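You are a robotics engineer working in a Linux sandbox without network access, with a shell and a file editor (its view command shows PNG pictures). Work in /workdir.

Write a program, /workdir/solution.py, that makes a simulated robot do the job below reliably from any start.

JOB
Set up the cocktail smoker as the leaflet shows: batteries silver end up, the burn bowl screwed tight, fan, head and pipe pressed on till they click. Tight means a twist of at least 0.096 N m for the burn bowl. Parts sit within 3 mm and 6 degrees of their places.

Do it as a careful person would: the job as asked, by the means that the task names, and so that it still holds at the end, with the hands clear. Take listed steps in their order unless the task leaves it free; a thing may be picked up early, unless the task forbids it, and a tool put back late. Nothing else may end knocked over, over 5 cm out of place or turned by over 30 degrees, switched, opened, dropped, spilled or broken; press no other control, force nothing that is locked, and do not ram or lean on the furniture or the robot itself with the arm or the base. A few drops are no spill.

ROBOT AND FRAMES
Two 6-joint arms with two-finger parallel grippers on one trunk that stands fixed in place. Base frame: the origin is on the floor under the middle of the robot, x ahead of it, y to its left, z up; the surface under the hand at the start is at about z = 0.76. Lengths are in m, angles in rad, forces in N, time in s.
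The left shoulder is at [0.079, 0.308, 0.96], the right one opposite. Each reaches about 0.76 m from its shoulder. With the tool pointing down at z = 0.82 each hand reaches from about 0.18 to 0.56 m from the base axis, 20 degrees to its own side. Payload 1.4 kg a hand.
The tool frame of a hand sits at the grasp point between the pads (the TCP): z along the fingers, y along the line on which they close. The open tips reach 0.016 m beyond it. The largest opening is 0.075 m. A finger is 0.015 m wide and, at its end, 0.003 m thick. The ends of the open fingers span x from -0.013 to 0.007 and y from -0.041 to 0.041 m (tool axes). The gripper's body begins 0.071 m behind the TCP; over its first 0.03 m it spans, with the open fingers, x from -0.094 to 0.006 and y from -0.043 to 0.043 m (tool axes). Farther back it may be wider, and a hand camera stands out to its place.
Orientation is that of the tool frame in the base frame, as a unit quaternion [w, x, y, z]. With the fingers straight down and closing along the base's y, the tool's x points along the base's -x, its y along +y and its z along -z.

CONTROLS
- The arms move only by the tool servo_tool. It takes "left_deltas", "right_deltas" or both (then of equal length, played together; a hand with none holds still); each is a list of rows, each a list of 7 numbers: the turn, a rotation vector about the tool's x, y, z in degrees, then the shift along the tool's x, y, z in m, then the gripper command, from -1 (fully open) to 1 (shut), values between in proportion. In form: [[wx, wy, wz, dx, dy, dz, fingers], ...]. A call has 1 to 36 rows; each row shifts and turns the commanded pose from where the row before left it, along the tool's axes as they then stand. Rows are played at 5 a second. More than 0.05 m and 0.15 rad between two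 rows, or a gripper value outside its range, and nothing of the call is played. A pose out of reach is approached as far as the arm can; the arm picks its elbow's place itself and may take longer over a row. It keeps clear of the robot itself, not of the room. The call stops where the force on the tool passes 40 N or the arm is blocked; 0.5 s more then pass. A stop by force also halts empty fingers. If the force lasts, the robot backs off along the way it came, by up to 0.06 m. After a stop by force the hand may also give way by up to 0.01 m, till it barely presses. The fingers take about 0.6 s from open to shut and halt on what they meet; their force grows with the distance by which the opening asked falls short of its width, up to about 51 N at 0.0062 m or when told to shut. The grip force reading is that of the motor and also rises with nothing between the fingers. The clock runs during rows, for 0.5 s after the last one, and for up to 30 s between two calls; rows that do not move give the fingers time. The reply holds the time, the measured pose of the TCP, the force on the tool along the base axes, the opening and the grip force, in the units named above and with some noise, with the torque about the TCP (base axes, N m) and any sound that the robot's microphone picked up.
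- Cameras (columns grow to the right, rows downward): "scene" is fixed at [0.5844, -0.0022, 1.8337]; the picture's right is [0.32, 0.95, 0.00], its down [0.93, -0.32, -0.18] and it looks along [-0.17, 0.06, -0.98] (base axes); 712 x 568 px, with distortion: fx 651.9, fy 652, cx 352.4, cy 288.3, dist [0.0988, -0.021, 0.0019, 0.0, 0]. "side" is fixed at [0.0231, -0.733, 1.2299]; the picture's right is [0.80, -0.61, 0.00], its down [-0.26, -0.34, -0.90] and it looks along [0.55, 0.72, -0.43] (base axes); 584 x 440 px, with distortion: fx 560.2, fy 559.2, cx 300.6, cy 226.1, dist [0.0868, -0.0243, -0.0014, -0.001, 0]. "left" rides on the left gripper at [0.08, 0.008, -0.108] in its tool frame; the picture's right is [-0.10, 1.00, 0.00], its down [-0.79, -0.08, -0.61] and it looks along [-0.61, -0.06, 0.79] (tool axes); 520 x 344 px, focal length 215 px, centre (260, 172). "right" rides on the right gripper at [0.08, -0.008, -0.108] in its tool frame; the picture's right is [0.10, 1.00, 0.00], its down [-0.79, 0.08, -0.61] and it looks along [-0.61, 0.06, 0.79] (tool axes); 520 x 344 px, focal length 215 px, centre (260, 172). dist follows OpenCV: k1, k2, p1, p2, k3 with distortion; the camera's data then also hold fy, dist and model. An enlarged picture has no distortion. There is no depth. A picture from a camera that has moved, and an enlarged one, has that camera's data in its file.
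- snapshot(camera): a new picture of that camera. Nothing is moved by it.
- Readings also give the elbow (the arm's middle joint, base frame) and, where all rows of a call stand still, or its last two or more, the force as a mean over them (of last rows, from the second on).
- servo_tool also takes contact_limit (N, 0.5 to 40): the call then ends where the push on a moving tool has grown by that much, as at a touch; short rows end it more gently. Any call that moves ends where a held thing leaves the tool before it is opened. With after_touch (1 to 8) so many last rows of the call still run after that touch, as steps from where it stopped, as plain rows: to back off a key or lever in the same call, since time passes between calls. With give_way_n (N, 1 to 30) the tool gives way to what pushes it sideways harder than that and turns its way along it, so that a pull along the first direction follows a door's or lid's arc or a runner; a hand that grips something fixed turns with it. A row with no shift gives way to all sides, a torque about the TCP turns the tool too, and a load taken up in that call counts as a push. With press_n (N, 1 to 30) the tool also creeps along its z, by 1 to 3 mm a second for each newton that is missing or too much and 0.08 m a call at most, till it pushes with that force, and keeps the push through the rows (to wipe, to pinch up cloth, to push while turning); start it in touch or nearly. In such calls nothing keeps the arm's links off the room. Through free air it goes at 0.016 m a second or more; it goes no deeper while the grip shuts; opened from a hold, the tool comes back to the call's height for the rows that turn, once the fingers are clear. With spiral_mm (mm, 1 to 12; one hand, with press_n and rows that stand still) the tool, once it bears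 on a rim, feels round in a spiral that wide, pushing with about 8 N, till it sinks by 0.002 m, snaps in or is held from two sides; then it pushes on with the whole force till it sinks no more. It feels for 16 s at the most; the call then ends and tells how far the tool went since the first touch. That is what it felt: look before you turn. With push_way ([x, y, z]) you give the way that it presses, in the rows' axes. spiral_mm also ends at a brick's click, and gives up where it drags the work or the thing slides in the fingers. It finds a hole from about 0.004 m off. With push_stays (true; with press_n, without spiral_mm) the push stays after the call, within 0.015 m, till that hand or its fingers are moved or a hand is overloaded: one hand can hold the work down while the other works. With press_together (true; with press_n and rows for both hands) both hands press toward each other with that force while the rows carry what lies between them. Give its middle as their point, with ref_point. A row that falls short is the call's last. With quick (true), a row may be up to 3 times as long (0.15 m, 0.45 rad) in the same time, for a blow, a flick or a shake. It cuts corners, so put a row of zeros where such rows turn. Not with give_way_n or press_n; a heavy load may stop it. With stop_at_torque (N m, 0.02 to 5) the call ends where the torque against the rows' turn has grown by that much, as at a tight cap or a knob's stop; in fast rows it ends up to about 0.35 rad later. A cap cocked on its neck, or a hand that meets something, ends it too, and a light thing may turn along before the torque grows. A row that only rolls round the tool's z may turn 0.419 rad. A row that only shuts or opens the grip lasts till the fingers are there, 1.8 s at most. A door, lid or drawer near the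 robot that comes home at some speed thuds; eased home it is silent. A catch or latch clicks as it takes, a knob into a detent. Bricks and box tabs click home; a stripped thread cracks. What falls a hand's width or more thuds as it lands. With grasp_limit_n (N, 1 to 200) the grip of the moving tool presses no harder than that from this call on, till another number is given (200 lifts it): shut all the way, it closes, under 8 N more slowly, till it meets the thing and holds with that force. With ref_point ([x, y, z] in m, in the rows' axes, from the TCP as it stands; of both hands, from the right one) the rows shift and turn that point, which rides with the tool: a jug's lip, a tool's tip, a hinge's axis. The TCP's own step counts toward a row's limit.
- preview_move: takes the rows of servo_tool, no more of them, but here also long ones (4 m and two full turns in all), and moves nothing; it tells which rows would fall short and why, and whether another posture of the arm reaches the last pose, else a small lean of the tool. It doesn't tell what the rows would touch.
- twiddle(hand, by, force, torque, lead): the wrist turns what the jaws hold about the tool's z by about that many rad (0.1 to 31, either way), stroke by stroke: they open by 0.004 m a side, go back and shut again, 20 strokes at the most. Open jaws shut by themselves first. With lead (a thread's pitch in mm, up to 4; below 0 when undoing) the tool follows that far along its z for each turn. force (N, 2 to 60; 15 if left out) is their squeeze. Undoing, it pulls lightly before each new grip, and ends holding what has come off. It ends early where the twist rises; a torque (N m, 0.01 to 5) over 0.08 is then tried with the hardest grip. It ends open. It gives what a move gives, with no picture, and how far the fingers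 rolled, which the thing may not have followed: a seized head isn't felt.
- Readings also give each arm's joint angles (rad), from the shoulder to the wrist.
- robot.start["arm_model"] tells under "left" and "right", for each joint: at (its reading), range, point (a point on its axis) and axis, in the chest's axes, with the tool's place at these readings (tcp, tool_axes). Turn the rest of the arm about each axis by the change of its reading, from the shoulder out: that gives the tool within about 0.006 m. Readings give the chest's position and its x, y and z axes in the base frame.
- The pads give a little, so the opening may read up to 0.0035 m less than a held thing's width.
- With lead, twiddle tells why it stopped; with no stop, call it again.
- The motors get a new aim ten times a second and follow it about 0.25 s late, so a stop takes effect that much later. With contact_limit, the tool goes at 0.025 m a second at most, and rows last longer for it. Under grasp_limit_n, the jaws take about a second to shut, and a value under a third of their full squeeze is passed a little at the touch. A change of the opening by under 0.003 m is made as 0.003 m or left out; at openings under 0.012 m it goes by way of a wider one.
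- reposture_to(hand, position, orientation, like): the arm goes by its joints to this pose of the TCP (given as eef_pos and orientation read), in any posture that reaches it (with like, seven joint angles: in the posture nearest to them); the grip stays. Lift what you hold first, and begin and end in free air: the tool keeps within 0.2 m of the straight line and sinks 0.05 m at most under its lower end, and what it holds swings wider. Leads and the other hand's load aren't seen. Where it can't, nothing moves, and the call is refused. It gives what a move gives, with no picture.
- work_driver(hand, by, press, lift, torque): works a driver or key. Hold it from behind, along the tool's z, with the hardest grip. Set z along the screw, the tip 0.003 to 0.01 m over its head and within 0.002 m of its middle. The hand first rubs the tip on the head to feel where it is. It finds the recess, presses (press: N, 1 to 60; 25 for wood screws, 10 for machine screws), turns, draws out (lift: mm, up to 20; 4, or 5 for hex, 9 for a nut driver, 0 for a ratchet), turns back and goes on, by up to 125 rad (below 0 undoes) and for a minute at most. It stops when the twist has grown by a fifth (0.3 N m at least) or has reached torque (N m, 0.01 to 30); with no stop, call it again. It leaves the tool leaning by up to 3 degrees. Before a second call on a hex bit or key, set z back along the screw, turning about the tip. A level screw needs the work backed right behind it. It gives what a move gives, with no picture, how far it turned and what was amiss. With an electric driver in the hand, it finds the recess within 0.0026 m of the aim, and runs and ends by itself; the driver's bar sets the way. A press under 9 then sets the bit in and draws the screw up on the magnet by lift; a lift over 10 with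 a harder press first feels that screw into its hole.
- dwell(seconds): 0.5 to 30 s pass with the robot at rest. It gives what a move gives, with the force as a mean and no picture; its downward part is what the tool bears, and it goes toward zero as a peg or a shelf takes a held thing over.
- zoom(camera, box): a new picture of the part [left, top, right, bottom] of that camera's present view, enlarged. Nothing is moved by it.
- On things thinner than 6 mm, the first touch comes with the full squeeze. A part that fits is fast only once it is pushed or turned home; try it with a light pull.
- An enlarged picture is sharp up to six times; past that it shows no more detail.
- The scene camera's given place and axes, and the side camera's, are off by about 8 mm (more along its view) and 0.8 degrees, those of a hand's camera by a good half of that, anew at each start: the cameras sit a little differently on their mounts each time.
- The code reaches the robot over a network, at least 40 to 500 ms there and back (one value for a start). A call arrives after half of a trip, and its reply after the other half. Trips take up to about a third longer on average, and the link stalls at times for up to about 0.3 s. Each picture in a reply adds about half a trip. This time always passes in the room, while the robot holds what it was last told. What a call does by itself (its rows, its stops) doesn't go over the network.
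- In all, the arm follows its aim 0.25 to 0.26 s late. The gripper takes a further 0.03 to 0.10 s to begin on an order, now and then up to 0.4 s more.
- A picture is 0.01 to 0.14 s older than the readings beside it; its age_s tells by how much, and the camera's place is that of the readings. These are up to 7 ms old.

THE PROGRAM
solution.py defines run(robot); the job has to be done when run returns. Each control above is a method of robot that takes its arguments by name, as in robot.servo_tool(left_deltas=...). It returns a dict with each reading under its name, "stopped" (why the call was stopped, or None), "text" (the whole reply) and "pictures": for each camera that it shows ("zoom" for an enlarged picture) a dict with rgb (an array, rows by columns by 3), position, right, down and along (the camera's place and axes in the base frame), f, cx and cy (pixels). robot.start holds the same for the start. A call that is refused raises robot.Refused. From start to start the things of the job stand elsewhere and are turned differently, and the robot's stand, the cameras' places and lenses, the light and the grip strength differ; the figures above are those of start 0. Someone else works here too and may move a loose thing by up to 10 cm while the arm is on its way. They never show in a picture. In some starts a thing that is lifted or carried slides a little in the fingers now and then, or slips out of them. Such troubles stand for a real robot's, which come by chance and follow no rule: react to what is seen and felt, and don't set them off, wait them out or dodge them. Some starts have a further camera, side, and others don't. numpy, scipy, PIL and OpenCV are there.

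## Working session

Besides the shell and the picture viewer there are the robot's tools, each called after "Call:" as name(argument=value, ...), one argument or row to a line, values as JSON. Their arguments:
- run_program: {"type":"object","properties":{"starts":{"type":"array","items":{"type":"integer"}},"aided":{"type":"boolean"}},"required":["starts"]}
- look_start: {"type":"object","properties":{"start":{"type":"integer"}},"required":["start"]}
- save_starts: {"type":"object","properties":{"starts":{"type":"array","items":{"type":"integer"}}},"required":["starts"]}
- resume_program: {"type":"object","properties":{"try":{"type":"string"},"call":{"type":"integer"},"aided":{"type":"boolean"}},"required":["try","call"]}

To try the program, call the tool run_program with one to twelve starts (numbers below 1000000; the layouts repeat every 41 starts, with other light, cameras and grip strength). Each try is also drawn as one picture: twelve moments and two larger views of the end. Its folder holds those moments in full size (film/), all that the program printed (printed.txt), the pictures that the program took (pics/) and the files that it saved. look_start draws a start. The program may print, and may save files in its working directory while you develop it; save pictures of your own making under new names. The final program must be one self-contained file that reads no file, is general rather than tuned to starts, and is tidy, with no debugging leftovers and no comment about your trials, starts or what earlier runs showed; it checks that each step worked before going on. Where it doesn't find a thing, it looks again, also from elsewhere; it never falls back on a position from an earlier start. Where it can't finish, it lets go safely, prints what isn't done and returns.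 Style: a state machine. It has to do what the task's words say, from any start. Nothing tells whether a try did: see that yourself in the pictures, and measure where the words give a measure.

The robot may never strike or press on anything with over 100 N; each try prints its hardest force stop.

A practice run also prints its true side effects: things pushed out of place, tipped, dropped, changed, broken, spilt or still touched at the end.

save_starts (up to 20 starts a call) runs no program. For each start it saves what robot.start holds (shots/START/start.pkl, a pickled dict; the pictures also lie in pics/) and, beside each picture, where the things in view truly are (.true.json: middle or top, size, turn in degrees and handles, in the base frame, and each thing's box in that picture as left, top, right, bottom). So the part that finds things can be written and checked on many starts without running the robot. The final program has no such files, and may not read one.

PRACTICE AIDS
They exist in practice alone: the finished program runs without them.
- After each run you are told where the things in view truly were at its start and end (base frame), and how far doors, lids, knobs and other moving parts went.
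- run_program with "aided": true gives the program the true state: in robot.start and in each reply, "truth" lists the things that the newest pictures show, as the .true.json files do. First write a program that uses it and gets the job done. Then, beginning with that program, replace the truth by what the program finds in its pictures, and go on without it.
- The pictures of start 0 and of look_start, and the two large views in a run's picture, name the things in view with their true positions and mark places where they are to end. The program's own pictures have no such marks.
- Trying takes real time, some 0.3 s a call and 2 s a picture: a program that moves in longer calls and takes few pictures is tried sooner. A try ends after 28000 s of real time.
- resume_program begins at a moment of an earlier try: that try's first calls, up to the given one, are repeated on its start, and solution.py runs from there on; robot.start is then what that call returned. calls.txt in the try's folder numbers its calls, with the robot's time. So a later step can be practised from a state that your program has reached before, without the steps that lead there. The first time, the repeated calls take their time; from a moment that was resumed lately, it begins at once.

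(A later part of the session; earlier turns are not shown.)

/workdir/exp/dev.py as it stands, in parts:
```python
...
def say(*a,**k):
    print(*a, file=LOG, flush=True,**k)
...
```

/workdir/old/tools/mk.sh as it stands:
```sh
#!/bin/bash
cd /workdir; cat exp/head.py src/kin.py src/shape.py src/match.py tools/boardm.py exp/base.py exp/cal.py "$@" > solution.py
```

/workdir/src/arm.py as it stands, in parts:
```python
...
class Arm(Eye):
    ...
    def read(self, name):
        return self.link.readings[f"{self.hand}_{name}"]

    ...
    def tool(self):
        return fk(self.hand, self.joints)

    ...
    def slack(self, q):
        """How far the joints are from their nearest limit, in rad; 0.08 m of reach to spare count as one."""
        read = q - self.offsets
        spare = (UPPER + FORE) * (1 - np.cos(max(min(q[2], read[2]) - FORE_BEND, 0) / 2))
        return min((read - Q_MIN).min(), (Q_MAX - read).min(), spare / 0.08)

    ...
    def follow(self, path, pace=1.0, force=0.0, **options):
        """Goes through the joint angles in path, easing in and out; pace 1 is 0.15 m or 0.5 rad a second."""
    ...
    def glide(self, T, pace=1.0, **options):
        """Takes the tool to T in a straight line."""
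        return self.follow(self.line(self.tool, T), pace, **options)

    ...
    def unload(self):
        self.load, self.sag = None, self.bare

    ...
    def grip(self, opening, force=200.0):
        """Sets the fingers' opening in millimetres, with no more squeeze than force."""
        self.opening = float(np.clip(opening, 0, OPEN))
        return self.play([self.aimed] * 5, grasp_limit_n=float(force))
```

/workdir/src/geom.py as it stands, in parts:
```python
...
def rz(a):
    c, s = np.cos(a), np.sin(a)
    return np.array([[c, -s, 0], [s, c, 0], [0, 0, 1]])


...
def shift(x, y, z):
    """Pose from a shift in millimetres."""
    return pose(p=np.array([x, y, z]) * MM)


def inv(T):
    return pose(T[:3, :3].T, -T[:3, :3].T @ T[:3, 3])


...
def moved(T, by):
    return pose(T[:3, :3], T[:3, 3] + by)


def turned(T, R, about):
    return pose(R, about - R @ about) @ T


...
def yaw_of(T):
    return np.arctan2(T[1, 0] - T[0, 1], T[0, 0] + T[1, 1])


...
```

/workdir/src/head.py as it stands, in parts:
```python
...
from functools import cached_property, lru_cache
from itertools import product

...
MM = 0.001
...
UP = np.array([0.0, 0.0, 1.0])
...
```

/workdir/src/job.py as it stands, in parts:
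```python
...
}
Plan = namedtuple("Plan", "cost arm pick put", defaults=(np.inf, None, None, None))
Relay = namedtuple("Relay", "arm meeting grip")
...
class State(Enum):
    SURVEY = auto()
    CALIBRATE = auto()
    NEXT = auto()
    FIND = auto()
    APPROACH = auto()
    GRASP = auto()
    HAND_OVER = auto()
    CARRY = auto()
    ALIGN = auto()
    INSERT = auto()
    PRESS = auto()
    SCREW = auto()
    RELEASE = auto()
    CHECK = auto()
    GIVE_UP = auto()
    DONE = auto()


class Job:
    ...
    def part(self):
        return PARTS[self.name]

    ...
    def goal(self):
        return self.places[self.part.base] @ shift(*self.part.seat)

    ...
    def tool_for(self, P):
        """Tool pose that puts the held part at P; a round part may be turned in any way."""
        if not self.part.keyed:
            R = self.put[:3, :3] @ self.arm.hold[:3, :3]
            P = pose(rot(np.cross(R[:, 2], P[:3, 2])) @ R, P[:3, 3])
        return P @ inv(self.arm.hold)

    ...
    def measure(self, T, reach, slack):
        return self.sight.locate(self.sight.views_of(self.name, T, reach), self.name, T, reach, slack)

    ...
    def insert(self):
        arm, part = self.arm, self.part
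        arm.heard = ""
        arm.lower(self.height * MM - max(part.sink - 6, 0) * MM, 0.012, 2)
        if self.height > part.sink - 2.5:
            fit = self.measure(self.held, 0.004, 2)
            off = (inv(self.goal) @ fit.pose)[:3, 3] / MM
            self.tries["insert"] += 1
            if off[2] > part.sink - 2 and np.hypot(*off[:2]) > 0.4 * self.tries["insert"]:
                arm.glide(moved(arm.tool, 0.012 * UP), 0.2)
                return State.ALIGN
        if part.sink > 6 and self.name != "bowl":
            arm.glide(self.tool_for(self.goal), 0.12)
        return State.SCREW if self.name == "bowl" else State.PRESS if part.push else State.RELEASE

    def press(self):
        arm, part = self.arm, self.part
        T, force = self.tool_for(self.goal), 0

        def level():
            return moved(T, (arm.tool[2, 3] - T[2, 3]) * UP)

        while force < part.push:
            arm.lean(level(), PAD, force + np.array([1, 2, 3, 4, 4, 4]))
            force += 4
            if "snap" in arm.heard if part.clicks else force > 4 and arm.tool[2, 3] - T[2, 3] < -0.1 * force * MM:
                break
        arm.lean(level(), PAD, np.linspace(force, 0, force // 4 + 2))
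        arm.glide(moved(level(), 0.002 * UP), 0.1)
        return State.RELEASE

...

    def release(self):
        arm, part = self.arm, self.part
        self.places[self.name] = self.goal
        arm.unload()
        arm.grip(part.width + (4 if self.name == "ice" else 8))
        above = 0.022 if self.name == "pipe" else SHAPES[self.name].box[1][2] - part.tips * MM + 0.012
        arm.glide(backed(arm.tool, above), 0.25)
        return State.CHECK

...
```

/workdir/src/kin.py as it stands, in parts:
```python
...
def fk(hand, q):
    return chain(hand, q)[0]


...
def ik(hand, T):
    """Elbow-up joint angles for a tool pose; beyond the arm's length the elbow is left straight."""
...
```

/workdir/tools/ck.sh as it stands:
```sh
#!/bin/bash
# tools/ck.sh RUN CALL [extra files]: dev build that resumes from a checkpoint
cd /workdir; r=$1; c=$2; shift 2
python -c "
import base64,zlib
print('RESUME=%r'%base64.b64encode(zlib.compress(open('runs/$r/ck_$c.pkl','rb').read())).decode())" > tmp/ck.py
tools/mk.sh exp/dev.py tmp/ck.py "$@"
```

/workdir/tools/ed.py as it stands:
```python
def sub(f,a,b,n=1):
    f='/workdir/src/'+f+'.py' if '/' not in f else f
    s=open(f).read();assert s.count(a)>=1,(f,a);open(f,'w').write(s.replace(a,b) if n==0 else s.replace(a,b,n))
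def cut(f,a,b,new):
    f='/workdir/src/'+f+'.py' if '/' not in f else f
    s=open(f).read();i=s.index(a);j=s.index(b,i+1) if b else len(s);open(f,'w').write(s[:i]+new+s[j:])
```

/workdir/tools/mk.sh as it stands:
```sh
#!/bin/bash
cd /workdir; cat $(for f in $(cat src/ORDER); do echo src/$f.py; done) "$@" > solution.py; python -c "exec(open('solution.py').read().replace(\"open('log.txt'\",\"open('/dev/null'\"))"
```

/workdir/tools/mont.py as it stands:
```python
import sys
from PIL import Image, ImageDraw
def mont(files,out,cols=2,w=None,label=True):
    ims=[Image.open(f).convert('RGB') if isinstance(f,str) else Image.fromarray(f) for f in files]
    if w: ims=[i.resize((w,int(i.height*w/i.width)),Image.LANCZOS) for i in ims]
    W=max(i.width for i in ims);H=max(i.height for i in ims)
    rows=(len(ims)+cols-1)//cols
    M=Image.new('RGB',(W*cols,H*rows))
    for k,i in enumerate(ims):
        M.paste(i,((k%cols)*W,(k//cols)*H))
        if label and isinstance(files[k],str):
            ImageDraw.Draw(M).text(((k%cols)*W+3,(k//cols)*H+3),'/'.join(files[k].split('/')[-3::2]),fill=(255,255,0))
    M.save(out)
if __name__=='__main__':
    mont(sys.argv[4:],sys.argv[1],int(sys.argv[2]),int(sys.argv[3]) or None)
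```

```bash
cd /workdir; cat exp/dev.py exp/e20.py; ls runs; cat tmp/v.py tools/env.py tmp/t6.py
```

```text
import pickle, time, traceback
np.set_printoptions(precision=2, suppress=True, linewidth=200)
LOG = open('log.txt', 'w')
def say(*a,**k):
    print(*a, file=LOG, flush=True,**k)
NAMES={'oak pellet':'pellet','rocks glass':'glass','ice ball':'ice','smoke dome':'dome','fan wheel':'fan','smoker head':'head','burn bowl':'bowl','smoke pipe':'pipe','ice mould':'mould','smoker board':'board'}
def true_poses(truth):
    out={};nb=0
    for t in truth or []:
        n=NAMES.get(t['name'])
        if t['name']=='battery': n=('first battery','second battery')[nb];nb+=1
        if n is None or 'centre' not in t: continue
        out[n]=pose(rz(np.radians(t['yaw'])),[*t['centre'][:2],t['foot_top_z'][0]])
    return out
def fmt(x): return '[%.1f %.1f %.1f deg | %.1f %.1f %.1f mm]'%(*np.degrees(x[:3]),*(x[3:]*1e3))
def spy(cls,name,after):
    f=getattr(cls,name)
    def g(*a,**k):
        r=f(*a,**k);after(r,*a,**k);return r
    setattr(cls,name,g)
spy(Sight,'fit_board',lambda r,s,arm,reach:(r[0].support<.6 or VERBOSE) and say('  board',arm.hand,'%.2f'%r[0].support,r[0].count,fmt(untwist(inv(s.room.places['board'])@r[0].pose)),'sd',np.sqrt(np.diag(r[0].cov)[3:])*1e3))
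spy(Sight,'fit_fingers',lambda r,s,arm,v:say('  fingers',arm.hand,'%.2f'%r.support,r.count,fmt(untwist(arm.given_mount@r.pose)),'sd',fmt(np.sqrt(np.diag(r.cov)))))
VIEWS=[]
def keep(tag,views,**k):
    VIEWS.append(dict(tag=tag,views=[dict(rgb=np.uint8(v.rgb),f=v.f,cx=v.centre[0]+.5,cy=v.centre[1]+.5,camera=v.camera.copy(),blockers=[(next((n for n,x in SHAPES.items() if x is s),None) or round(2*s.bulk[0][:,1].min()),T) for s,T in v.blockers]) for v in views],**k))
def save(): pickle.dump(VIEWS,open('views.pkl','wb'))
VERBOSE=0
J=None
def on_locate(r,s,views,name,T,*a):
    keep(name+' '+STATE,views,fits=[(name,r.pose)])
    say('  locate',name,'%.2f'%r.support,r.count,'moved',fmt(untwist(inv(T)@r.pose)),*(('goal',fmt(untwist(inv(J.goal)@r.pose))) if len(views)>1 else ()),len(views))
spy(Sight,'locate',on_locate)
def on_play(r,a,aims,**k):
    R=a.link.readings
    known=('stops so far','t:','left_','right_','left joints allow','right joints allow','chest','truth')
    extra=[l for l in R['text'].splitlines() if not l.startswith(known)]
    if extra or not r: say('   !!',a.hand,R['stopped'],extra)
    if J and J.todo and J.part.base in J.places:
        print(a.link.robot.calls,STATE,a.hand,len(aims),'part',fmt(untwist(inv(J.goal)@a.tool@a.hold)) if a.load else '','lag',((np.array(aims[-1])+a.offsets-a.joints)*1e3).round(),'way',a.way.astype(int),'sag',(a.sag*1e3).round(),'F',a.read('force'),'M',a.read('moment'),'w %.1f'%a.width,file=TRACE,flush=True)
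    if STATE in LOUD and J and a is J.arm:
        P=inv(J.goal)@a.tool@a.hold
        say('    play',fmt(untwist(P)),'F',np.array(R.get(a.hand+'_mean force',a.read('force'))),'M',a.read('moment'),'w %.1f'%a.width)
LOUD=('insert','press','screw');TRACE=open('log.txt'.replace('log','trace'),'w') if LOG.name!='/dev/null' else LOG
spy(Arm,'play',on_play)
spy(Arm,'settle',lambda r,a,T,point=np.zeros(3),within=0:say('  settle',r,(apply(a.tool,point)-apply(T,point))*1e3))
spy(Arm,'grip',lambda r,a,*x:say('  grip',x,'%.1f'%a.width,a.read('grip_force')))
def ht(T): return '(%.0f %.0f)'%(np.degrees(np.arctan2(T[1,2],T[0,2])),np.degrees(np.arccos(-T[2,2])))
def on_plan(p,*a): say('  plan',p.arm and (p.arm.hand,'%.1f'%p.cost,ht(p.pick),ht(p.put)))
spy(Planner,'direct',on_plan);spy(Planner,'relayed',lambda r,*a:(on_plan(r[0]),r[1] and say('  relay',r[1].meeting[:3,3],np.degrees(yaw_of(r[1].meeting)),r[1].grip[:3,3]*1e3)))
STATE=''
def wrap_state(n):
    f=getattr(Job,n)
    def g(j):
        global STATE,J
        STATE,J=n,j
        if n in CKPT: checkpoint(j,n)
        if n!='next': say('==',n,j.todo[:1],'t',j.link.readings['t'],'real %.0f'%(time.time()-T0),'call',j.link.robot.calls)
        return f(j)
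    setattr(Job,n,g)
for st in State:
    if hasattr(Job,st.name.lower()): wrap_state(st.name.lower())
T0=time.time()
_run=run
CKPT=('approach','screw','press','carry','hand_over','find','recover','finish')
RESUME=None;ONLY=None
class Proxy:
    def __init__(s,robot): s.robot,s.start,s.calls,s.Refused=robot,robot.start,0,robot.Refused
    def __getattr__(s,n):
        def f(**k):
            s.calls+=1
            return getattr(s.robot,n)(**k)
        return f
def plain(x,j):
    if isinstance(x,Arm): return ('@arm',x.hand)
    if isinstance(x,tuple) and hasattr(x,'_fields'): return ('@nt',type(x).__name__,[plain(v,j) for v in x])
    return x
def unplain(x,j):
    if isinstance(x,tuple) and len(x) and isinstance(x[0],str):
        if x[0]=='@arm': return j.arms[x[1]]
        if x[0]=='@nt': return globals()[x[1]](*[unplain(v,j) for v in x[2]])
    return x
def checkpoint(j,n):
    start={k:v for k,v in j.link.robot.start.items() if k!='pictures'}
    start['pictures']={c:{k:(v.shape if k=='rgb' else v) for k,v in p.items()} for c,p in j.link.robot.start['pictures'].items()}
    pickle.dump(dict(state=n,calls=j.link.robot.calls,start=start,readings={k:v for k,v in j.link.readings.items() if k!='pictures'},
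      arms={h:{k:v for k,v in a.__dict__.items() if k!='link'} for h,a in j.arms.items()},places=j.places,scene=j.sight.scene.mount,
      job={k:plain(v,j) for k,v in j.__dict__.items() if k not in('link','arms','room','sight','places')}),open('ck_%d.pkl'%j.link.robot.calls,'wb'))
def resumed(robot):
    import base64,zlib
    c=pickle.loads(zlib.decompress(base64.b64decode(RESUME)))
    for p in c['start']['pictures'].values(): p['rgb']=np.zeros(p['rgb'],np.uint8)
    robot.start,robot.calls=c['start'],c['calls']
    j=Job(robot);j.link.readings=c['readings']
    for h,a in j.arms.items(): a.__dict__.update(c['arms'][h])
    j.places.update(c['places']);j.sight.scene.mount=c['scene']
    for a in j.arms.values(): a.bare=getattr(a,'bare',a.sag);a.aimed=c['arms'][a.hand].get('aimed',ik(a.hand,a.command))
    j.__dict__.update({k:unplain(v,j) for k,v in c['job'].items()})
    return j,State[c['state'].upper()]
def main(robot):
    if RESUME:
        j,state=resumed(robot);j.run(state)
    else:
        j=Job(robot)
        if ONLY: j.todo=list(ONLY)
        j.run()
def run(robot):
    try: main(Proxy(robot))
    except Exception: say(traceback.format_exc());raise
    finally:
        save()
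        if J: say('end',*(n+fmt(untwist(inv(J.places['board'])@T)) for n,T in J.places.items() if n in PARTS and n not in J.todo),'board',J.places.get('board',np.eye(4))[:3,3]*1e3,sep='\n  ')

def bowl_truth(j):
    r=j.link.robot.zoom(camera='left',box=[100.,60.,420.,280.])
    t=[x for x in r.get('truth',[]) if x['name']=='burn bowl']
    return t and (t[0]['centre'],t[0]['yaw'],t[0].get('tilt'))
def twist_of(arm,aim):
    q=arm.joints;Jm=jacobian(arm.hand,q)
    tau=(ik(arm.hand,arm.command)+arm.offsets-q-arm.sag-arm.way*FRICTION)*STIFFNESS
    w=np.linalg.solve(Jm.T,tau);lever=(J.goal[:3,3]-arm.tool[:3,3])
    return w[:3],w[3:]-np.cross(lever,w[:3])
def screw(self):
    global STATE,J,LOUD
    STATE,J,LOUD='screw',self,();checkpoint(self,'screw')
    arm=self.arm
    T0=self.tool_for(self.goal@shift(0,0,3.5));axis=self.goal[:3,3]
    at_=lambda a:ik(arm.hand,turned(T0,rz(a),axis))
    say([(d,round(float(arm.slack(at_(np.radians(d)))),2)) for d in range(-70,71,10)])
    lo,hi=np.radians(-50),np.radians(45);at=0
    arm.load=None
    say('truth',bowl_truth(self))
    for k,sq in enumerate(SQ):
        if k: arm.grip(0,sq)
        marks=np.linspace(at,lo,2)
        for a,b in zip(marks,marks[1:]):
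            arm.follow([at_(x) for x in np.linspace(a,b,12)],.8,force=2)
            f,m=twist_of(arm,0)
            say(k,sq,'F',arm.read('force'),'M',arm.read('moment'),'lag',((arm.aimed+arm.offsets-arm.joints-arm.sag-arm.way*FRICTION)*1e3).round(),'w %.1f'%arm.width,arm.read('grip_force'),(arm.tool[:3,3]-fk(arm.hand,at_(b))[:3,3])*1e3)
        arm.grip(35)
        if not k: say(arm.link.readings['text'],[x for x in arm.link.readings])
        say('truth',bowl_truth(self))
        arm.follow([at_(x) for x in np.linspace(lo,hi,20)],1.5);at=hi
    arm.glide(moved(arm.tool,.04*UP))
    return State.DONE
SQ=[35]+[12]*12+[20,20,30,30,40,51,51]
Job.screw=screw
ONLY=['head','bowl']
001_start0
003_start0
004_start0
004_start3
004_start7
005_start0
006_start0
006_start2
006_start5
006_start9
007_start0
007_start1
007_start10
007_start11
007_start2
007_start3
007_start4
007_start5
007_start6
007_start7
007_start8
007_start9
008_start0
009_start0
010_start0
010_start2
011_start2
012_start0
013_start0
013_start3
014_start0
015_start0
015_start2
016_start2
017_start2
018_start1
019_start1
exec(open('/workdir/tools/env.py').read())
run,pat=sys.argv[1:3];sel=eval(sys.argv[3]) if len(sys.argv)>3 else slice(None)
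es=[e for e in load(run) if pat in e['tag']]
es=[es[i] for i in sel] if isinstance(sel,(list,tuple)) else es[sel]
show(es,cols=int(sys.argv[4]) if len(sys.argv)>4 else 3,size=int(sys.argv[5]) if len(sys.argv)>5 else 440)
import pickle,time,os,sys,json
for f in open('/workdir/src/ORDER').read().split():
    exec(compile(open('/workdir/src/'+f+'.py').read(),f+'.py','exec'))
sys.path.insert(0,'/workdir/tools')
from mont import mont
np.set_printoptions(precision=2,suppress=True,linewidth=200)
def draw(view,items,crop=None,size=None,pad=25):
    """items: (shape,T,colour)"""
    trs=[(view.trace(s,T),c) for s,T,c in items]
    im=np.uint8(np.clip(view.rgb,0,255));o=np.zeros(2);k=1
    if crop is not None:
        px=np.vstack([trs[i][0].pixels for i in crop])
        if len(px):
            c=(px.min(0)+px.max(0))/2;r=(px.max(0)-px.min(0)).max()/2+pad
            o=np.maximum(c-r,0).astype(int);e=(c+r).astype(int);im=im[o[1]:e[1],o[0]:e[0]]
    if size:
        k=size/max(im.shape[:2]);im=cv2.resize(im,None,fx=k,fy=k,interpolation=cv2.INTER_CUBIC if k>1 else cv2.INTER_AREA)
    im=np.ascontiguousarray(im)
    for t,c in trs:
        for p in t.pixels:
            q=np.round((p-o+.5)*k-.5).astype(int)
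            if 0<=q[0]<im.shape[1]-1 and 0<=q[1]<im.shape[0]-1: im[q[1]:q[1]+2,q[0]:q[0]+2]=c
    return im
NAMES={'oak pellet':'pellet','rocks glass':'glass','ice ball':'ice','smoke dome':'dome','fan wheel':'fan','smoker head':'head','burn bowl':'bowl','smoke pipe':'pipe','ice mould':'mould','smoker board':'board','leaflet':'leaflet'}
def true_poses(truth):
    out={};nb=0
    for t in truth:
        n=NAMES.get(t['name'])
        if t['name']=='battery': n=('first battery','second battery')[nb];nb+=1
        if t['name']=='parts holder': n='rack' if t['size'][2]<.04 else 'stand'
        if n is None or 'centre' not in t: continue
        out[n]=pose(rz(np.radians(t['yaw']+(180 if n=='stand' else 0))),[*t['centre'][:2],t['foot_top_z'][0]])
    if 'rack' not in out and 'pellet' in out: out['rack']=out['pellet']@shift(-52,0,-14)
    if 'stand' not in out and 'pipe' in out: out['stand']=out['pipe']@shift(0,0,-14)
    return out
def load(run):
    out=pickle.load(open(f'/workdir/runs/{run}/views.pkl','rb'))
    for e in out:
        vs=[]
        for p in e['views']:
            v=View(p,p['camera']);v.blockers=[(SHAPES[n] if n in SHAPES else hand_shape(n),T) for n,T in p['blockers']];vs.append(v)
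        e['views']=vs
    return out
def show(entries,out='tmp/a.png',cols=3,size=520,pick=None):
    ims=[]
    for e in entries:
        for k,v in enumerate(e['views']):
            if pick is None or k in pick:
                im=draw(v,[(SHAPES[n] if n in SHAPES else finger_shape(n),T,c) for (n,T),c in zip(e['fits'],[(255,0,255),(0,255,0),(0,255,255)])],None,size)
                im=np.ascontiguousarray(im[::-1,::-1]);cv2.putText(im,e['tag'],(3,14),0,.5,(255,255,0),1);ims.append(im)
    mont(ims,out,cols)
def per_edge(pairs,shape,label=''):
    """pairs: (view,T)"""
    import copy
    for k,e in enumerate(shape.edges):
        s=copy.copy(shape);s.edges=[e];sup=[];off=[];sup0=[]
        for v,T in pairs:
            b=v.blockers;v.blockers=[x for x in b if x[0] is not shape];t=v.trace(s,T);v.blockers=b
            if not len(t.pixels): continue
            o,w=v.edges_near(t,5);l=np.minimum(w*2,1)*np.exp(-.5*(o/1.2)**2);sup+=list(l.max(1))
            j=(w*np.exp(-.5*(o/3)**2)).argmax(1);i=np.arange(len(j));ok=w[i,j]>.2;off+=list((o[i,j]/t.scale*1e3)[ok])
            o,w=v.edges_near(t._replace(tints=t.tints*0),5);sup0+=list((np.minimum(w*2,1)*np.exp(-.5*(o/1.2)**2)).max(1))
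        p=e[0](np.array([100,-200,200.]))[0]
        if sup: print(label,k,'z %.1f..%.1f x %.0f..%.0f'%(p[:,2].min(),p[:,2].max(),p[:,0].min(),p[:,0].max()),e[1],'n',len(sup),'sup %.2f plain %.2f'%(np.mean(sup),np.mean(sup0)),'off',np.percentile(off,[25,50,75]) if off else '')
exec(open('/workdir/tools/env.py').read())
class Rb:
    def __init__(s,k): s.start=pickle.load(open(f'/workdir/shots/{k}/start.pkl','rb'))
def ht(T): return '(%.0f %.0f)'%(np.degrees(np.arctan2(T[1,2],T[0,2])),np.degrees(np.arccos(-T[2,2])))
def mkjob(k):
    j=Job(Rb(k));t=[]
    for c in ('scene','side','left','right'):
        f=f'/workdir/shots/{k}/pics/000_{c}.true.json'
        if os.path.exists(f):
            x=json.load(open(f));x=x if isinstance(x,list) else x['things']
            for n,T in true_poses(x).items(): j.places.setdefault(n,T)
    j.places['leaflet']=j.places['board']
    for a in j.arms.values():
        spot=np.array([0.18,0.44*SIDE[a.hand],1.08]);T=pose(tool_axes(bearing(a.hand,spot),.3),spot)
        put(j,a,T)
    return j
def put(j,a,T):
    x,y,z,w=Rotation.from_matrix(T[:3,:3]).as_quat();j.link.readings[a.hand+'_orientation']=[w,x,y,z];j.link.readings[a.hand+'_eef_pos']=T[:3,3]
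if __name__=='__main__':
  for k in range(12):
    j=mkjob(k);out=[];t0=time.time()
    while j.todo:
        if j.name in j.places and j.name=='pipe':
            p=Planner(j.room,j.name,j.goal)
            pl,rel=p.relayed() if j.name=='pipe' else (p.direct(),None)
            out.append(j.name[:4]+(' %s %.0f %s%s'%(pl.arm.hand[0],pl.cost,ht(pl.pick),ht(pl.put)) if pl.arm else ' NONE'))
            if rel: out.append('%s %.0f %s %s'%(rel.meeting[:3,3],np.degrees(yaw_of(rel.meeting)),rel.grip[:3,3]*1e3,(inv(j.places['pipe'])@pl.pick)[:3,3]*1e3)+str(rel.grip[:3,2])+str((inv(j.places['pipe'])@pl.pick)[:3,2]))
        j.places[j.name]=j.goal;j.todo.pop(0)
    print(k,'%.0fs'%(time.time()-t0),' | '.join(out))
```

```bash
cd /workdir; ls runs/019_start1; cut -c1-230 runs/019_start1/log.txt | head -90
```

```text
calls.txt
ck_130.pkl
ck_175.pkl
film
film.png
log.txt
pics
printed.txt
solution.py
trace.txt
views.pkl
== carry ['bowl'] t 183.2 real 171 call 130
== align ['bowl'] t 194.5 real 185 call 132
  locate bowl 0.73 163 moved [-1.0 1.0 0.0 deg | -1.4 -0.6 1.1 mm] goal [-2.1 -0.1 108.6 deg | 1.9 -3.7 31.0 mm] 2
  settle True [-0.59  0.61 -0.99]
  locate bowl 0.67 165 moved [0.4 0.1 1.0 deg | -0.9 2.7 -1.2 mm] goal [-0.2 0.5 109.5 deg | -2.9 -2.4 13.6 mm] 2
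  settle True [0.07 0.01 0.41]
  locate bowl 0.64 167 moved [-0.3 -0.1 0.0 deg | 0.2 -0.3 0.2 mm] goal [0.1 -0.5 109.5 deg | 0.2 0.4 16.4 mm] 2
== insert ['bowl'] t 207.7 real 210 call 155
    play [0.4 -0.3 109.3 deg | -0.3 -0.2 6.7 mm] F [1.26 0.83 0.21] M [-0.01, 0.0, -0.01] w 26.0
  locate bowl 0.68 168 moved [0.3 -0.0 0.0 deg | 0.4 -0.0 0.6 mm] goal [0.7 0.0 109.3 deg | -0.4 0.1 7.3 mm] 2
    play [0.6 -0.2 109.1 deg | 0.1 -0.1 19.9 mm] F [-0.1 -0.2 -1.7] M [0.03, 0.02, -0.02] w 26.0
== align ['bowl'] t 215.3 real 221 call 162
  locate bowl 0.68 167 moved [-0.0 -0.0 0.0 deg | 0.0 0.1 0.1 mm] goal [0.6 -0.3 109.1 deg | -0.0 -0.1 20.0 mm] 2
  settle True [ 0.18 -0.55  0.19]
  locate bowl 0.66 166 moved [0.4 0.2 1.3 deg | -0.1 0.3 0.2 mm] goal [0.2 0.4 111.0 deg | 0.3 0.1 16.2 mm] 2
== insert ['bowl'] t 220.6 real 232 call 174
    play [0.7 0.5 110.9 deg | -0.7 -0.2 5.6 mm] F [ 1.01  0.4  -0.14] M [0.04, -0.05, 0.0] w 26.0
[(-70, 0.01), (-60, 0.15), (-50, 0.27), (-40, 0.37), (-30, 0.45), (-20, 0.51), (-10, 0.54), (0, 0.54), (10, 0.51), (20, 0.46), (30, 0.38), (40, 0.28), (50, 0.16), (60, 0.03), (70, 0.0)]
truth ([0.55, -0.09, 0.884], -90.0, 1)
0 35 F [-3.1, -2.9, 0.2] M [0.0, 0.03, 0.03] lag [ -3.  19.  -6.  15. -10.   7.] w 25.8 33.6 [-0.99  0.31 -0.52]
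  grip (35,) 34.8 0.1
t: 231.3
left_eef_pos: [0.4358, 0.0625, 0.9656]
left_orientation: [0.166, 0.508, 0.836, -0.122]
left_force: [-2.4, 1.6, -1.9]
left_mean force: [-2.36, 1.36, -1.01]
left_moment: [0.02, -0.02, 0.02]
left_grip_width: 0.075
left_grip_force: 0.1
left_joint angles: [0.52, 0.51, 0.0, 1.243, 1.052, 1.321, -0.529]
left_elbow: [0.189, 0.226, 1.19]
right_eef_pos: [0.5495, -0.0833, 0.9037]
right_orientation: [0.24, 0.199, 0.95, -0.029]
right_force: [-0.4, -0.2, -0.7]
right_mean force: [-0.65, -0.6, -0.26]
right_moment: [-0.01, -0.01, -0.02]
right_grip_width: 0.0348
right_grip_force: 0.1
right_joint angles: [0.464, 0.901, 0.0, 0.845, 1.038, 1.909, 0.815]
right_elbow: [0.2629, -0.198, 1.124]
right joints allow a turn about the tool's z of: [1.222, -1.396]
chest position: [-0.0, 0.0002, 0.96]
chest axes: [[1.0, 0.0, 0.0], [0.0, 1.0, 0.0], [0.0, 0.0, 1.0]] ['stopped', 'text', 't', 'left_eef_pos', 'left_orientation', 'left_force', 'left_mean force', 'left_moment', 'left_grip_width', 'left_grip_force', 'left_joint angles'
truth ([0.549, -0.09, 0.881], -138.0, 0)
  grip (0, 12) 25.8 13.3
1 12 F [-1.7, -2.2, -0.7] M [0.05, 0.0, 0.06] lag [ -1.  15.   8.  11. -12.   4.] w 25.7 12.4 [ 1.31 -0.2   1.7 ]
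  grip (35,) 34.7 0.0
truth ([0.55, -0.09, 0.881], 124.0, 1)
  grip (0, 12) 26.7 14.2
2 12 F [-1.9, -1.0, 0.5] M [-0.06, -0.01, 0.04] lag [ -1.  24.  -7.  23. -12.   9.] w 26.5 14.5 [ 1.14 -0.29  2.16]
  grip (35,) 34.7 0.2
truth ([0.55, -0.09, 0.88], 30.0, 1)
  grip (0, 12) 26.0 12.7
3 12 F [-3.0, -1.2, 0.2] M [-0.13, -0.02, 0.0] lag [ -3.  26. -15.  27. -14.   9.] w 25.5 10.9 [0.36 0.11 1.09]
  grip (35,) 34.5 0.0
truth ([0.551, -0.09, 0.88], -59.0, 2)
  grip (0, 12) 26.7 14.1
4 12 F [-2.5, -2.5, 0.7] M [-0.11, -0.03, 0.07] lag [ -2.  10.  -5.  24. -15.   7.] w 26.5 13.9 [ 1.07 -0.23 -3.95]
  grip (35,) 34.7 0.0
truth ([0.551, -0.09, 0.879], -155.0, 2)
  grip (0, 12) 26.4 13.4
5 12 F [-0.3, -0.4, 0.2] M [-0.05, -0.06, 0.04] lag [ -2.  11.  12.  13. -20.   2.] w 25.5 9.7 [ 2.62 -0.24  1.27]
  grip (35,) 34.5 0.0
truth ([0.551, -0.09, 0.879], 120.0, 3)
  grip (0, 12) 26.5 14.0
6 12 F [-4.3, -3.9, 0.5] M [0.05, -0.09, 0.08] lag [ -1.  15.   7.  16. -14.   7.] w 26.2 12.8 [ 2.42 -0.32  1.55]
  grip (35,) 35.2 0.0
truth ([0.551, -0.09, 0.879], 22.0, 3)
  grip (0, 12) 26.5 13.2
7 12 F [-3.3, -3.0, 1.4] M [-0.1, 0.01, 0.0] lag [ -2.  23.  -8.  22. -11.   7.] w 26.5 13.0 [0.55 0.41 1.38]
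  grip (35,) 35.5 0.0
truth ([0.551, -0.091, 0.878], -69.0, 3)
  grip (0, 12) 25.7 11.4
8 12 F [-2.3, -1.9, -0.1] M [-0.04, -0.05, 0.02] lag [ -2.  15.  -0.  21. -14.  12.] w 25.5 11.1 [ 1.71 -0.12 -0.41]
  grip (35,) 34.5 0.0
truth ([0.551, -0.091, 0.878], -167.0, 3)
  grip (0, 12) 26.5 14.0
9 12 F [-2.5, -1.6, 0.1] M [0.04, -0.06, 0.14] lag [ -3.  13.  10.  12. -15.  14.] w 26.5 14.0 [ 1.42 -0.02  1.31]
  grip (35,) 34.5 0.1
truth ([0.551, -0.091, 0.877], 99.0, 3)
  grip (0, 12) 26.2 13.7
   !! right stopped in row 19 (right hand): the held thing left the tool; the commanded pose is now the measured one ['stopped in row 19 (right hand): the held thing left the tool; the commanded pose is now the measured one']
10 12 F [0.1, -0.2, -0.4] M [0.03, -0.07, 0.01] lag [-1.  3.  7.  2. -1.  0.] w 0.0 21.4 [18.15 -5.13  5.67]
  grip (35,) 35.0 0.0
truth ([0.55, -0.091, 0.877], 88.0, 1)
  grip (0, 12) 26.7 14.7
11 12 F [-3.6, -2.7, 0.1] M [0.04, -0.03, 0.17] lag [ -5.   8.   5. -13.  14.  19.] w 25.8 9.8 [-7.53  2.27 -4.11]
  grip (35,) 34.7 0.1
truth ([0.55, -0.091, 0.877], 88.0, 1)
  grip (0, 12) 26.5 14.7
```

```bash
cd /workdir; cat > tmp/ed1.py <<'EOF'
exec(open('/workdir/tools/ed.py').read())
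cut('job','    def screw(self):','    def release(self):','''    def offset(self):
        """Where the cameras have the held part's foot, in millimetres from its seat."""
        return (inv(self.goal) @ self.measure(self.held, 0.004, 2).pose)[:3, 3] / MM

    def round_bowl(self, start, end=None, height=0.5):
        """Joint angles that swing the hand round the bowl's axis from one angle to another."""
        T, end = self.tool_for(self.goal @ shift(0, 0, height)), start if end is None else end
        angles = np.linspace(start, end, int(abs(end - start) / 0.08) + 2)
        return [ik(self.arm.hand, turned(T, rz(angle), self.goal[:3, 3])) for angle in angles]

    def regrip(self, angle, squeeze):
        """Opens the fingers, swings them round the bowl and shuts them again. Tells whether they hold it."""
        arm, T = self.arm, self.tool_for(self.goal @ shift(0, 0, 0.5))
        arm.grip(self.part.width + 10)
        now = yaw_of(arm.tool @ inv(T))
        arm.follow([arm.joints, *self.round_bowl(now, angle)], 1.5)
        arm.grip(0, squeeze)
        return abs(arm.width - self.part.width) < 2.5

    def thread(self):
        """Turns the bowl back and then on, bearing down lightly, so that its thread catches."""
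        arm, gauge = self.arm, self.room.gauge(self.arm, self.part.width + 10, [self.name])

        def free(angle):
            q = self.round_bowl(angle)[0]
            return arm.slack(q) > 0.12 and gauge(fk(arm.hand, q)) > 0.003

        self.arc = [min([0, *takewhile(free, way * np.arange(0.1, 0.95, 0.1))], key=lambda a: -abs(a)) for way in (1, -1)]
        for start, end in ((0, self.arc[0]), self.arc):
            arm.follow(self.round_bowl(start, end, 4.5), 0.8, force=2)
        if self.offset()[2] > 6.5:
            arm.follow(self.round_bowl(self.arc[1], 0, 8), 0.8)
            arm.glide(moved(arm.tool, 0.012 * UP), 0.2)
            return State.ALIGN
        self.places[self.name] = self.goal
        arm.unload()
        return State.SCREW

    def screw(self):
        """One stroke, with a grip so light that it slips before the thread can strip."""
        self.tries["stroke"] += 1
        if not self.regrip(self.arc[0], 18):
            return State.GIVE_UP
        return State.SCREW if self.arm.follow(self.round_bowl(*self.arc), 0.8, stop_at_torque=0.1) else State.TIGHTEN

    def tighten(self):
        """Twists the bowl in small steps until the wrist reads the tight twist with room for its own friction."""
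        arm, angle = self.arm, min(self.arc[0], 0.2)
        if not self.regrip(angle, 40):
            return State.GIVE_UP
        for _ in range(12):
            step = np.clip((TWIST + 0.04 - arm.read("moment")[2]) / 8, 0.005, 0.03)
            arm.follow(self.round_bowl(angle, angle - step), 0.5)
            angle -= step
            if arm.read("moment")[2] > TWIST:
                return State.RELEASE
        return State.SCREW

''')
sub('job','    SCREW = auto()','    THREAD = auto()\n    SCREW = auto()\n    TIGHTEN = auto()')
sub('job','Plan = namedtuple','TWIST = 0.24\nPlan = namedtuple')
sub('head','import product','import product, takewhile')
cut('job','        if self.height > part.sink - 2.5:','    def press','''        if self.name == "bowl":
            return State.THREAD
        if self.height > part.sink - 2.5:
            off = self.offset()
            self.tries["insert"] += 1
            if off[2] > part.sink - 2 and np.hypot(*off[:2]) > 0.4 * self.tries["insert"]:
                arm.glide(moved(arm.tool, 0.012 * UP), 0.2)
                return State.ALIGN
        if part.sink > 6:
            arm.glide(self.tool_for(self.goal), 0.12)
        return State.PRESS if part.push else State.RELEASE

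''')
EOF
python tmp/ed1.py
cat > exp/e21.py <<'EOF'

def tr(j,names=('burn bowl','smoker board','smoker head')):
    r=j.link.robot.zoom(camera='left',box=[100.,60.,420.,280.])
    return [(x['name'][-5:],x['centre'],x['yaw'],x.get('tilt')) for x in r.get('truth',[]) if x['name'] in names]
_t=Job.tighten
def tighten(self):
    say(tr(self))
    s=_t(self)
    say(tr(self))
    if s is State.RELEASE:
        arm=self.arm;angle=yaw_of(arm.tool@inv(self.tool_for(self.goal)))-.03
        arm.grip(0,200)
        for k in range(14):
            angle-=.012;arm.follow(self.round_bowl(angle+.012,angle),.5);say(k,tr(self))
            if 'crack' in arm.heard or arm.read('moment')[2]>.8: break
        self.todo=self.todo[:1]
    return s
Job.tighten=tighten
LOUD=('insert','press','screw','thread','tighten')
EOF
tools/ck.sh 018_start1 130 exp/e21.py
```

```text
(no output)
```

Call:
resume_program(
  try="018_start1",
  call=130,
  aided=true,
)

```text
start 1: the program ran to its end; ended at 450 s after 140 calls; force stops 0; side effects: none; picture: runs/020_start1/film.png
truly, at the start (base frame, m): battery middle [0.566, -0.234, 0.799], turned -99.0 degrees; battery middle [0.557, -0.285, 0.799], turned -99.0 degrees; oak pellet middle [0.549, -0.337, 0.789], turned -99.0 degrees; rocks glass middle [0.423, 0.205, 0.792], turned -119.0 degrees; ice ball middle [0.543, 0.201, 0.783], turned -132.0 degrees; smoke dome middle [0.673, 0.304, 0.825], turned -70.0 degrees; fan wheel middle [0.471, -0.196, 0.767], turned -129.0 degrees; smoker head middle [0.421, -0.303, 0.782], turned -122.0 degrees; burn bowl middle [0.548, -0.4, 0.773], turned -108.0 degrees; smoke pipe middle [0.72, -0.333, 0.815], turned 81.0 degrees; saucer middle [0.191, -0.82, 0.93],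 turned 177.0 degrees; smoker board middle [0.556, 0.01, 0.806], turned -93.0 degrees; ice mould middle [0.543, 0.201, 0.765], turned -132.0 degrees; top left island unit drawer middle [-0.044, -0.734, 0.783], slid to 0.0 (shut 0.0, open 0.475); hibiscus bottle middle [0.51, -0.717, 0.793], turned 0.0 degrees
truly, at the end (base frame, m): battery middle [0.566, -0.234, 0.799], turned -99.0 degrees; battery middle [0.557, -0.285, 0.799], turned -99.0 degrees; oak pellet middle [0.549, -0.337, 0.789], turned -99.0 degrees; rocks glass middle [0.423, 0.205, 0.792], turned -119.0 degrees; ice ball middle [0.543, 0.201, 0.783], turned -132.0 degrees; smoke dome middle [0.673, 0.304, 0.825], turned -70.0 degrees; fan wheel middle [0.471, -0.196, 0.767], turned -129.0 degrees; smoker head middle [0.551, -0.073, 0.857], turned -93.0 degrees; burn bowl middle [0.55, -0.091, 0.877], turned 90.0 degrees; smoke pipe middle [0.72, -0.333, 0.815], turned 81.0 degrees; smoker board middle [0.555, 0.009, 0.806], turned -93.0 degrees; leaflet middle [0.719, 0.003, 0.905], turned -93.0 degrees; parts holder middle [0.557, -0.285, 0.774], turned -99.0 degrees; ice mould middle [0.543, 0.201, 0.765], turned -132.0 degrees; parts holder middle [0.72, -0.334, 0.791], turned -99.0 degrees
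truly, parts that move: top left island unit drawer slides from 0 (shut) to 475 (open) mm: 0 at the start, 0 to 0 on the way, 0 at the end
```

```bash
cd /workdir; cut -c1-200 runs/020_start1/log.txt | grep -v "^  grip" | awk '/== tighten/{f=1} f||!/play/' | head -120
```

```text
== carry ['bowl'] t 183.2 real 2 call 130
== align ['bowl'] t 194.8 real 15 call 132
  locate bowl 0.72 163 moved [-1.2 0.9 0.0 deg | -1.5 -0.7 1.1 mm] goal [-1.9 -0.3 108.6 deg | 2.0 -3.4 30.6 mm] 2
  settle True [-0.89  0.04 -1.98]
  locate bowl 0.68 169 moved [0.3 0.2 0.0 deg | -0.8 2.3 -0.9 mm] goal [-0.5 0.7 108.7 deg | -1.9 -2.4 12.9 mm] 2
  settle True [-0.04  0.3  -0.47]
  locate bowl 0.65 166 moved [-0.4 -0.1 -0.0 deg | 0.1 0.3 0.1 mm] goal [-0.2 -0.4 108.6 deg | -0.6 -0.1 15.4 mm] 2
== insert ['bowl'] t 210.3 real 40 call 156
== thread ['bowl'] t 214.7 real 43 call 157
  locate bowl 0.73 178 moved [-0.0 0.6 0.3 deg | 3.2 1.4 0.8 mm] goal [-0.9 0.3 58.0 deg | -0.1 0.3 3.1 mm] 2
== screw ['bowl'] t 224.3 real 62 call 164
== screw ['bowl'] t 243.6 real 86 call 168
== screw ['bowl'] t 262.1 real 111 call 172
== screw ['bowl'] t 280.2 real 137 call 176
== screw ['bowl'] t 297.1 real 159 call 180
== screw ['bowl'] t 315.4 real 184 call 184
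== screw ['bowl'] t 335.7 real 210 call 188
== screw ['bowl'] t 351.0 real 229 call 192
   !! right stopped in row 18 (right hand): the torque grew by the amount asked; the commanded pose is now the measured one ['stopped in row 18 (right hand): the torque grew by the amount asked; the c
[(' head', [0.551, -0.073, 0.857], -93.0, 1), (' bowl', [0.55, -0.091, 0.877], 99.0, 1), ('board', [0.555, 0.009, 0.806], -93.0, 0)]
== tighten ['bowl'] t 365.9 real 248 call 197
    play [-0.0 -0.2 91.5 deg | -0.2 0.1 2.4 mm] F [0.54 0.13 0.1 ] M [0.03, -0.01, -0.03] w 36.6
    play [0.8 -0.2 120.4 deg | -1.3 1.9 4.6 mm] F [ 0.3 -0.3 -0.2] M [0.01, -0.02, -0.04] w 36.6
    play [0.1 0.3 120.3 deg | -0.9 0.1 3.5 mm] F [-2.76 -1.1   0.1 ] M [0.01, -0.02, -0.03] w 26.2
    play [0.3 -0.0 119.7 deg | -2.7 -0.8 4.5 mm] F [1.8 0.6 0. ] M [0.01, 0.0, 0.11] w 26.0
    play [0.4 -0.1 118.2 deg | -2.9 -0.4 4.5 mm] F [ 2.4  0.3 -0.1] M [-0.01, 0.04, 0.08] w 25.8
    play [0.5 -0.3 116.8 deg | -3.0 0.1 4.6 mm] F [1.6 0.8 0.8] M [-0.05, 0.01, 0.08] w 25.7
    play [0.5 -0.5 114.9 deg | -3.0 0.8 4.5 mm] F [2.6 1.6 1.2] M [0.0, 0.0, 0.01] w 25.3
    play [0.5 -0.5 113.4 deg | -3.2 1.1 4.5 mm] F [2.9 0.8 0.8] M [0.01, 0.07, 0.08] w 25.2
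    play [0.6 -0.7 112.5 deg | -3.1 1.2 4.3 mm] F [ 1.5  0.6 -1. ] M [0.0, -0.05, 0.15] w 25.2
    play [0.7 -0.8 111.8 deg | -3.1 1.4 4.3 mm] F [0.9 0.  0. ] M [0.05, -0.06, 0.17] w 25.2
    play [0.8 -0.8 110.9 deg | -2.8 1.8 4.5 mm] F [2.9 0.5 0.2] M [-0.04, 0.03, 0.14] w 25.2
    play [0.9 -0.9 109.8 deg | -3.0 1.7 4.5 mm] F [3.7 1.7 0.9] M [-0.03, 0.02, 0.18] w 25.2
    play [0.8 -0.9 109.5 deg | -2.6 1.9 4.5 mm] F [ 2.9  1.1 -0.4] M [-0.06, 0.0, 0.16] w 25.2
    play [0.9 -0.8 108.3 deg | -3.0 1.3 4.3 mm] F [-0.7 -1.3 -3.3] M [0.01, -0.1, 0.14] w 25.2
    play [0.7 -0.7 107.6 deg | -2.7 1.4 4.3 mm] F [ 0.5  0.6 -1.9] M [0.01, -0.08, 0.16] w 25.2
[(' head', [0.551, -0.073, 0.857], -93.0, 1), (' bowl', [0.55, -0.091, 0.877], 96.0, 1), ('board', [0.555, 0.009, 0.806], -93.0, 0)]
== screw ['bowl'] t 389.5 real 280 call 213
    play [0.8 -0.2 106.6 deg | -3.2 0.6 4.0 mm] F [3.   1.04 0.03] M [0.01, -0.01, 0.05] w 37.2
    play [0.3 -0.6 160.2 deg | 0.0 1.2 2.4 mm] F [-1.1  0.5 -0.2] M [-0.04, -0.02, -0.05] w 37.2
    play [-0.1 1.0 160.5 deg | 0.6 -1.7 -1.6 mm] F [-1.62 -0.19  0.22] M [0.0, -0.16, -0.04] w 26.7
   !! right stopped in row 3 (right hand): the torque grew by the amount asked; the commanded pose is now the measured one ['stopped in row 3 (right hand): the torque grew by the amount asked; the com
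    play [-0.3 0.9 159.4 deg | -2.0 -4.3 -2.2 mm] F [-4.9 -2.3  0.8] M [0.02, -0.09, -0.12] w 26.7
[(' head', [0.551, -0.073, 0.857], -93.0, 1), (' bowl', [0.55, -0.091, 0.877], 94.0, 1), ('board', [0.555, 0.009, 0.806], -93.0, 0)]
== tighten ['bowl'] t 397.9 real 289 call 218
    play [-0.1 0.3 159.5 deg | -2.4 -2.9 0.9 mm] F [-2.47 -0.85 -0.57] M [-0.02, -0.01, 0.0] w 36.7
    play [-0.2 -0.1 120.7 deg | -1.4 -0.3 3.1 mm] F [3.1 1.  0. ] M [0.02, 0.02, 0.03] w 36.7
    play [0.2 0.1 120.7 deg | -2.4 -1.5 2.8 mm] F [3.51 0.83 0.86] M [0.1, 0.06, 0.07] w 26.2
    play [0.2 0.0 120.3 deg | -2.0 -1.2 3.0 mm] F [0.2 0.2 0. ] M [-0.04, -0.03, 0.15] w 26.2
    play [0.2 0.1 119.5 deg | -2.0 -1.1 3.1 mm] F [ 2.5  1.  -0.1] M [-0.03, -0.03, 0.17] w 26.2
    play [0.1 0.2 118.8 deg | -2.2 -1.2 3.0 mm] F [ 1.6  0.  -0.2] M [-0.03, -0.06, 0.2] w 26.2
    play [0.1 0.2 118.3 deg | -1.9 -1.1 3.1 mm] F [2.7 0.8 0.8] M [-0.04, 0.01, 0.17] w 26.2
    play [0.2 -0.0 117.3 deg | -1.9 -1.1 3.0 mm] F [ 0.  -1.   0.4] M [0.05, 0.11, 0.18] w 26.2
    play [0.2 -0.1 116.3 deg | -2.1 -1.0 3.0 mm] F [ 0.9 -0.2  0. ] M [0.01, 0.02, 0.18] w 26.2
    play [0.1 0.1 116.1 deg | -2.0 -1.1 3.0 mm] F [ 1.2  0.3 -0.1] M [-0.04, -0.07, 0.19] w 26.2
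    play [0.1 -0.1 115.6 deg | -2.0 -0.8 3.2 mm] F [5.5 1.8 0.9] M [-0.05, 0.03, 0.28] w 26.2
[(' head', [0.551, -0.073, 0.857], -93.0, 1), (' bowl', [0.55, -0.091, 0.877], 90.0, 1), ('board', [0.555, 0.009, 0.806], -93.0, 0)]
    play [0.1 -0.1 115.6 deg | -2.0 -0.9 2.9 mm] F [2.22 0.56 0.18] M [-0.04, -0.05, 0.2] w 26.2
    play [0.1 -0.1 115.4 deg | -2.0 -0.9 2.9 mm] F [ 1.7 -0.2 -0.2] M [-0.02, -0.03, 0.2] w 26.2
0 [(' head', [0.551, -0.073, 0.857], -93.0, 1), (' bowl', [0.55, -0.091, 0.877], 90.0, 1), ('board', [0.555, 0.009, 0.806], -93.0, 0)]
    play [-0.0 -0.2 114.9 deg | -2.1 -0.9 2.9 mm] F [ 1.8  0.3 -0.3] M [0.02, 0.04, 0.3] w 26.2
1 [(' head', [0.551, -0.073, 0.857], -93.0, 1), (' bowl', [0.55, -0.091, 0.877], 90.0, 1), ('board', [0.555, 0.009, 0.806], -93.0, 0)]
    play [-0.2 -0.3 114.4 deg | -2.1 -0.9 2.9 mm] F [ 2.2 -0.2 -0.3] M [0.0, 0.0, 0.31] w 26.2
2 [(' head', [0.551, -0.073, 0.857], -93.0, 1), (' bowl', [0.55, -0.091, 0.877], 90.0, 1), ('board', [0.555, 0.009, 0.806], -93.0, 0)]
    play [0.1 -0.4 113.9 deg | -2.1 -0.6 3.0 mm] F [2.5 1.2 0.4] M [-0.05, -0.02, 0.31] w 26.2
3 [(' head', [0.551, -0.073, 0.857], -93.0, 1), (' bowl', [0.55, -0.091, 0.877], 90.0, 1), ('board', [0.555, 0.009, 0.806], -93.0, 0)]
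    play [0.4 -0.6 112.6 deg | -2.2 -0.3 3.0 mm] F [3.3 0.3 0.2] M [-0.07, 0.03, 0.28] w 26.0
4 [(' head', [0.551, -0.073, 0.857], -93.0, 1), (' bowl', [0.55, -0.091, 0.877], 90.0, 1), ('board', [0.555, 0.009, 0.806], -93.0, 0)]
    play [0.3 -0.3 112.5 deg | -1.9 -0.5 2.8 mm] F [-0.2 -0.3  1.5] M [-0.06, -0.09, 0.28] w 26.0
5 [(' head', [0.551, -0.073, 0.857], -93.0, 1), (' bowl', [0.55, -0.091, 0.877], 90.0, 1), ('board', [0.555, 0.009, 0.806], -93.0, 0)]
    play [0.3 -0.3 111.4 deg | -1.8 -0.5 2.8 mm] F [-2.2 -0.9  0.7] M [-0.02, -0.04, 0.2] w 25.8
6 [(' head', [0.551, -0.073, 0.857], -93.0, 1), (' bowl', [0.55, -0.091, 0.877], 90.0, 1), ('board', [0.555, 0.009, 0.806], -93.0, 0)]
    play [0.3 -0.4 110.4 deg | -1.8 -0.2 2.9 mm] F [-0.6 -0.6 -0.1] M [-0.07, -0.05, 0.14] w 25.8
7 [(' head', [0.551, -0.073, 0.857], -93.0, 1), (' bowl', [0.55, -0.091, 0.877], 90.0, 1), ('board', [0.555, 0.009, 0.806], -93.0, 0)]
    play [0.3 -0.5 109.3 deg | -2.1 0.1 2.8 mm] F [-1.2 -0.5 -0.2] M [-0.04, -0.05, 0.16] w 25.8
8 [(' head', [0.551, -0.073, 0.857], -93.0, 1), (' bowl', [0.55, -0.091, 0.877], 90.0, 1), ('board', [0.555, 0.009, 0.806], -93.0, 0)]
    play [0.2 -0.5 108.4 deg | -2.3 0.5 2.9 mm] F [1.6 1.  0.5] M [-0.03, 0.01, 0.1] w 25.7
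9 [(' head', [0.551, -0.073, 0.857], -93.0, 1), (' bowl', [0.55, -0.091, 0.877], 90.0, 1), ('board', [0.555, 0.009, 0.806], -93.0, 0)]
    play [0.4 -0.2 107.6 deg | -2.0 0.7 2.8 mm] F [ 0.2  0.8 -0.3] M [-0.07, 0.0, 0.08] w 25.7
10 [(' head', [0.551, -0.073, 0.857], -93.0, 1), (' bowl', [0.55, -0.091, 0.877], 90.0, 1), ('board', [0.555, 0.009, 0.806], -93.0, 0)]
    play [0.6 -0.2 107.0 deg | -2.2 0.8 2.9 mm] F [ 1.1  1.  -0.1] M [-0.08, -0.05, 0.06] w 25.7
11 [(' head', [0.551, -0.073, 0.857], -93.0, 1), (' bowl', [0.55, -0.091, 0.877], 90.0, 1), ('board', [0.555, 0.009, 0.806], -93.0, 0)]
    play [0.5 -0.3 106.4 deg | -2.4 0.7 2.8 mm] F [-0.7 -1.  -0.2] M [0.01, -0.08, 0.08] w 25.5
12 [(' head', [0.551, -0.073, 0.857], -93.0, 1), (' bowl', [0.55, -0.091, 0.877], 90.0, 1), ('board', [0.555, 0.009, 0.806], -93.0, 0)]
    play [0.7 -0.3 105.5 deg | -2.2 1.1 2.8 mm] F [-0.4 -0.1  0. ] M [-0.04, -0.07, 0.0] w 25.3
13 [(' head', [0.551, -0.073, 0.857], -93.0, 1), (' bowl', [0.55, -0.091, 0.877], 90.0, 1), ('board', [0.555, 0.009, 0.806], -93.0, 0)]
== release ['bowl'] t 441.3 real 350 call 259
== check ['bowl'] t 445.3 real 353 call 261
  locate bowl 0.78 213 moved [-1.5 0.4 -0.0 deg | 0.1 0.2 -0.8 mm] goal [-1.5 0.4 -0.0 deg | 0.1 0.2 -0.8 mm] 2
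end
  first battery[0.0 0.0 -5.6 deg | 242.7 24.0 14.0 mm]
  second battery[0.0 0.0 -5.6 deg | 294.5 18.9 14.0 mm]
  pellet[0.0 0.0 -5.6 deg | 346.2 13.9 14.0 mm]
  pipe[0.0 0.0 174.1 deg | 332.8 185.0 14.0 mm]
  fan[0.0 0.0 108.5 deg | 209.0 -73.3 0.0 mm]
  ice[0.0 0.0 93.0 deg | -190.2 -23.7 3.0 mm]
  dome[0.0 0.0 93.0 deg | -299.4 99.9 0.0 mm]
  glass[0.0 0.0 93.0 deg | -187.0 -142.5 0.0 mm]
  head[0.0 0.0 -0.0 deg | 82.0 -0.0 73.7 mm]
  bowl[0.0 0.0 -0.0 deg | 100.0 -0.0 103.0 mm]
  board
  [557.04   2.64 760.  ]
```

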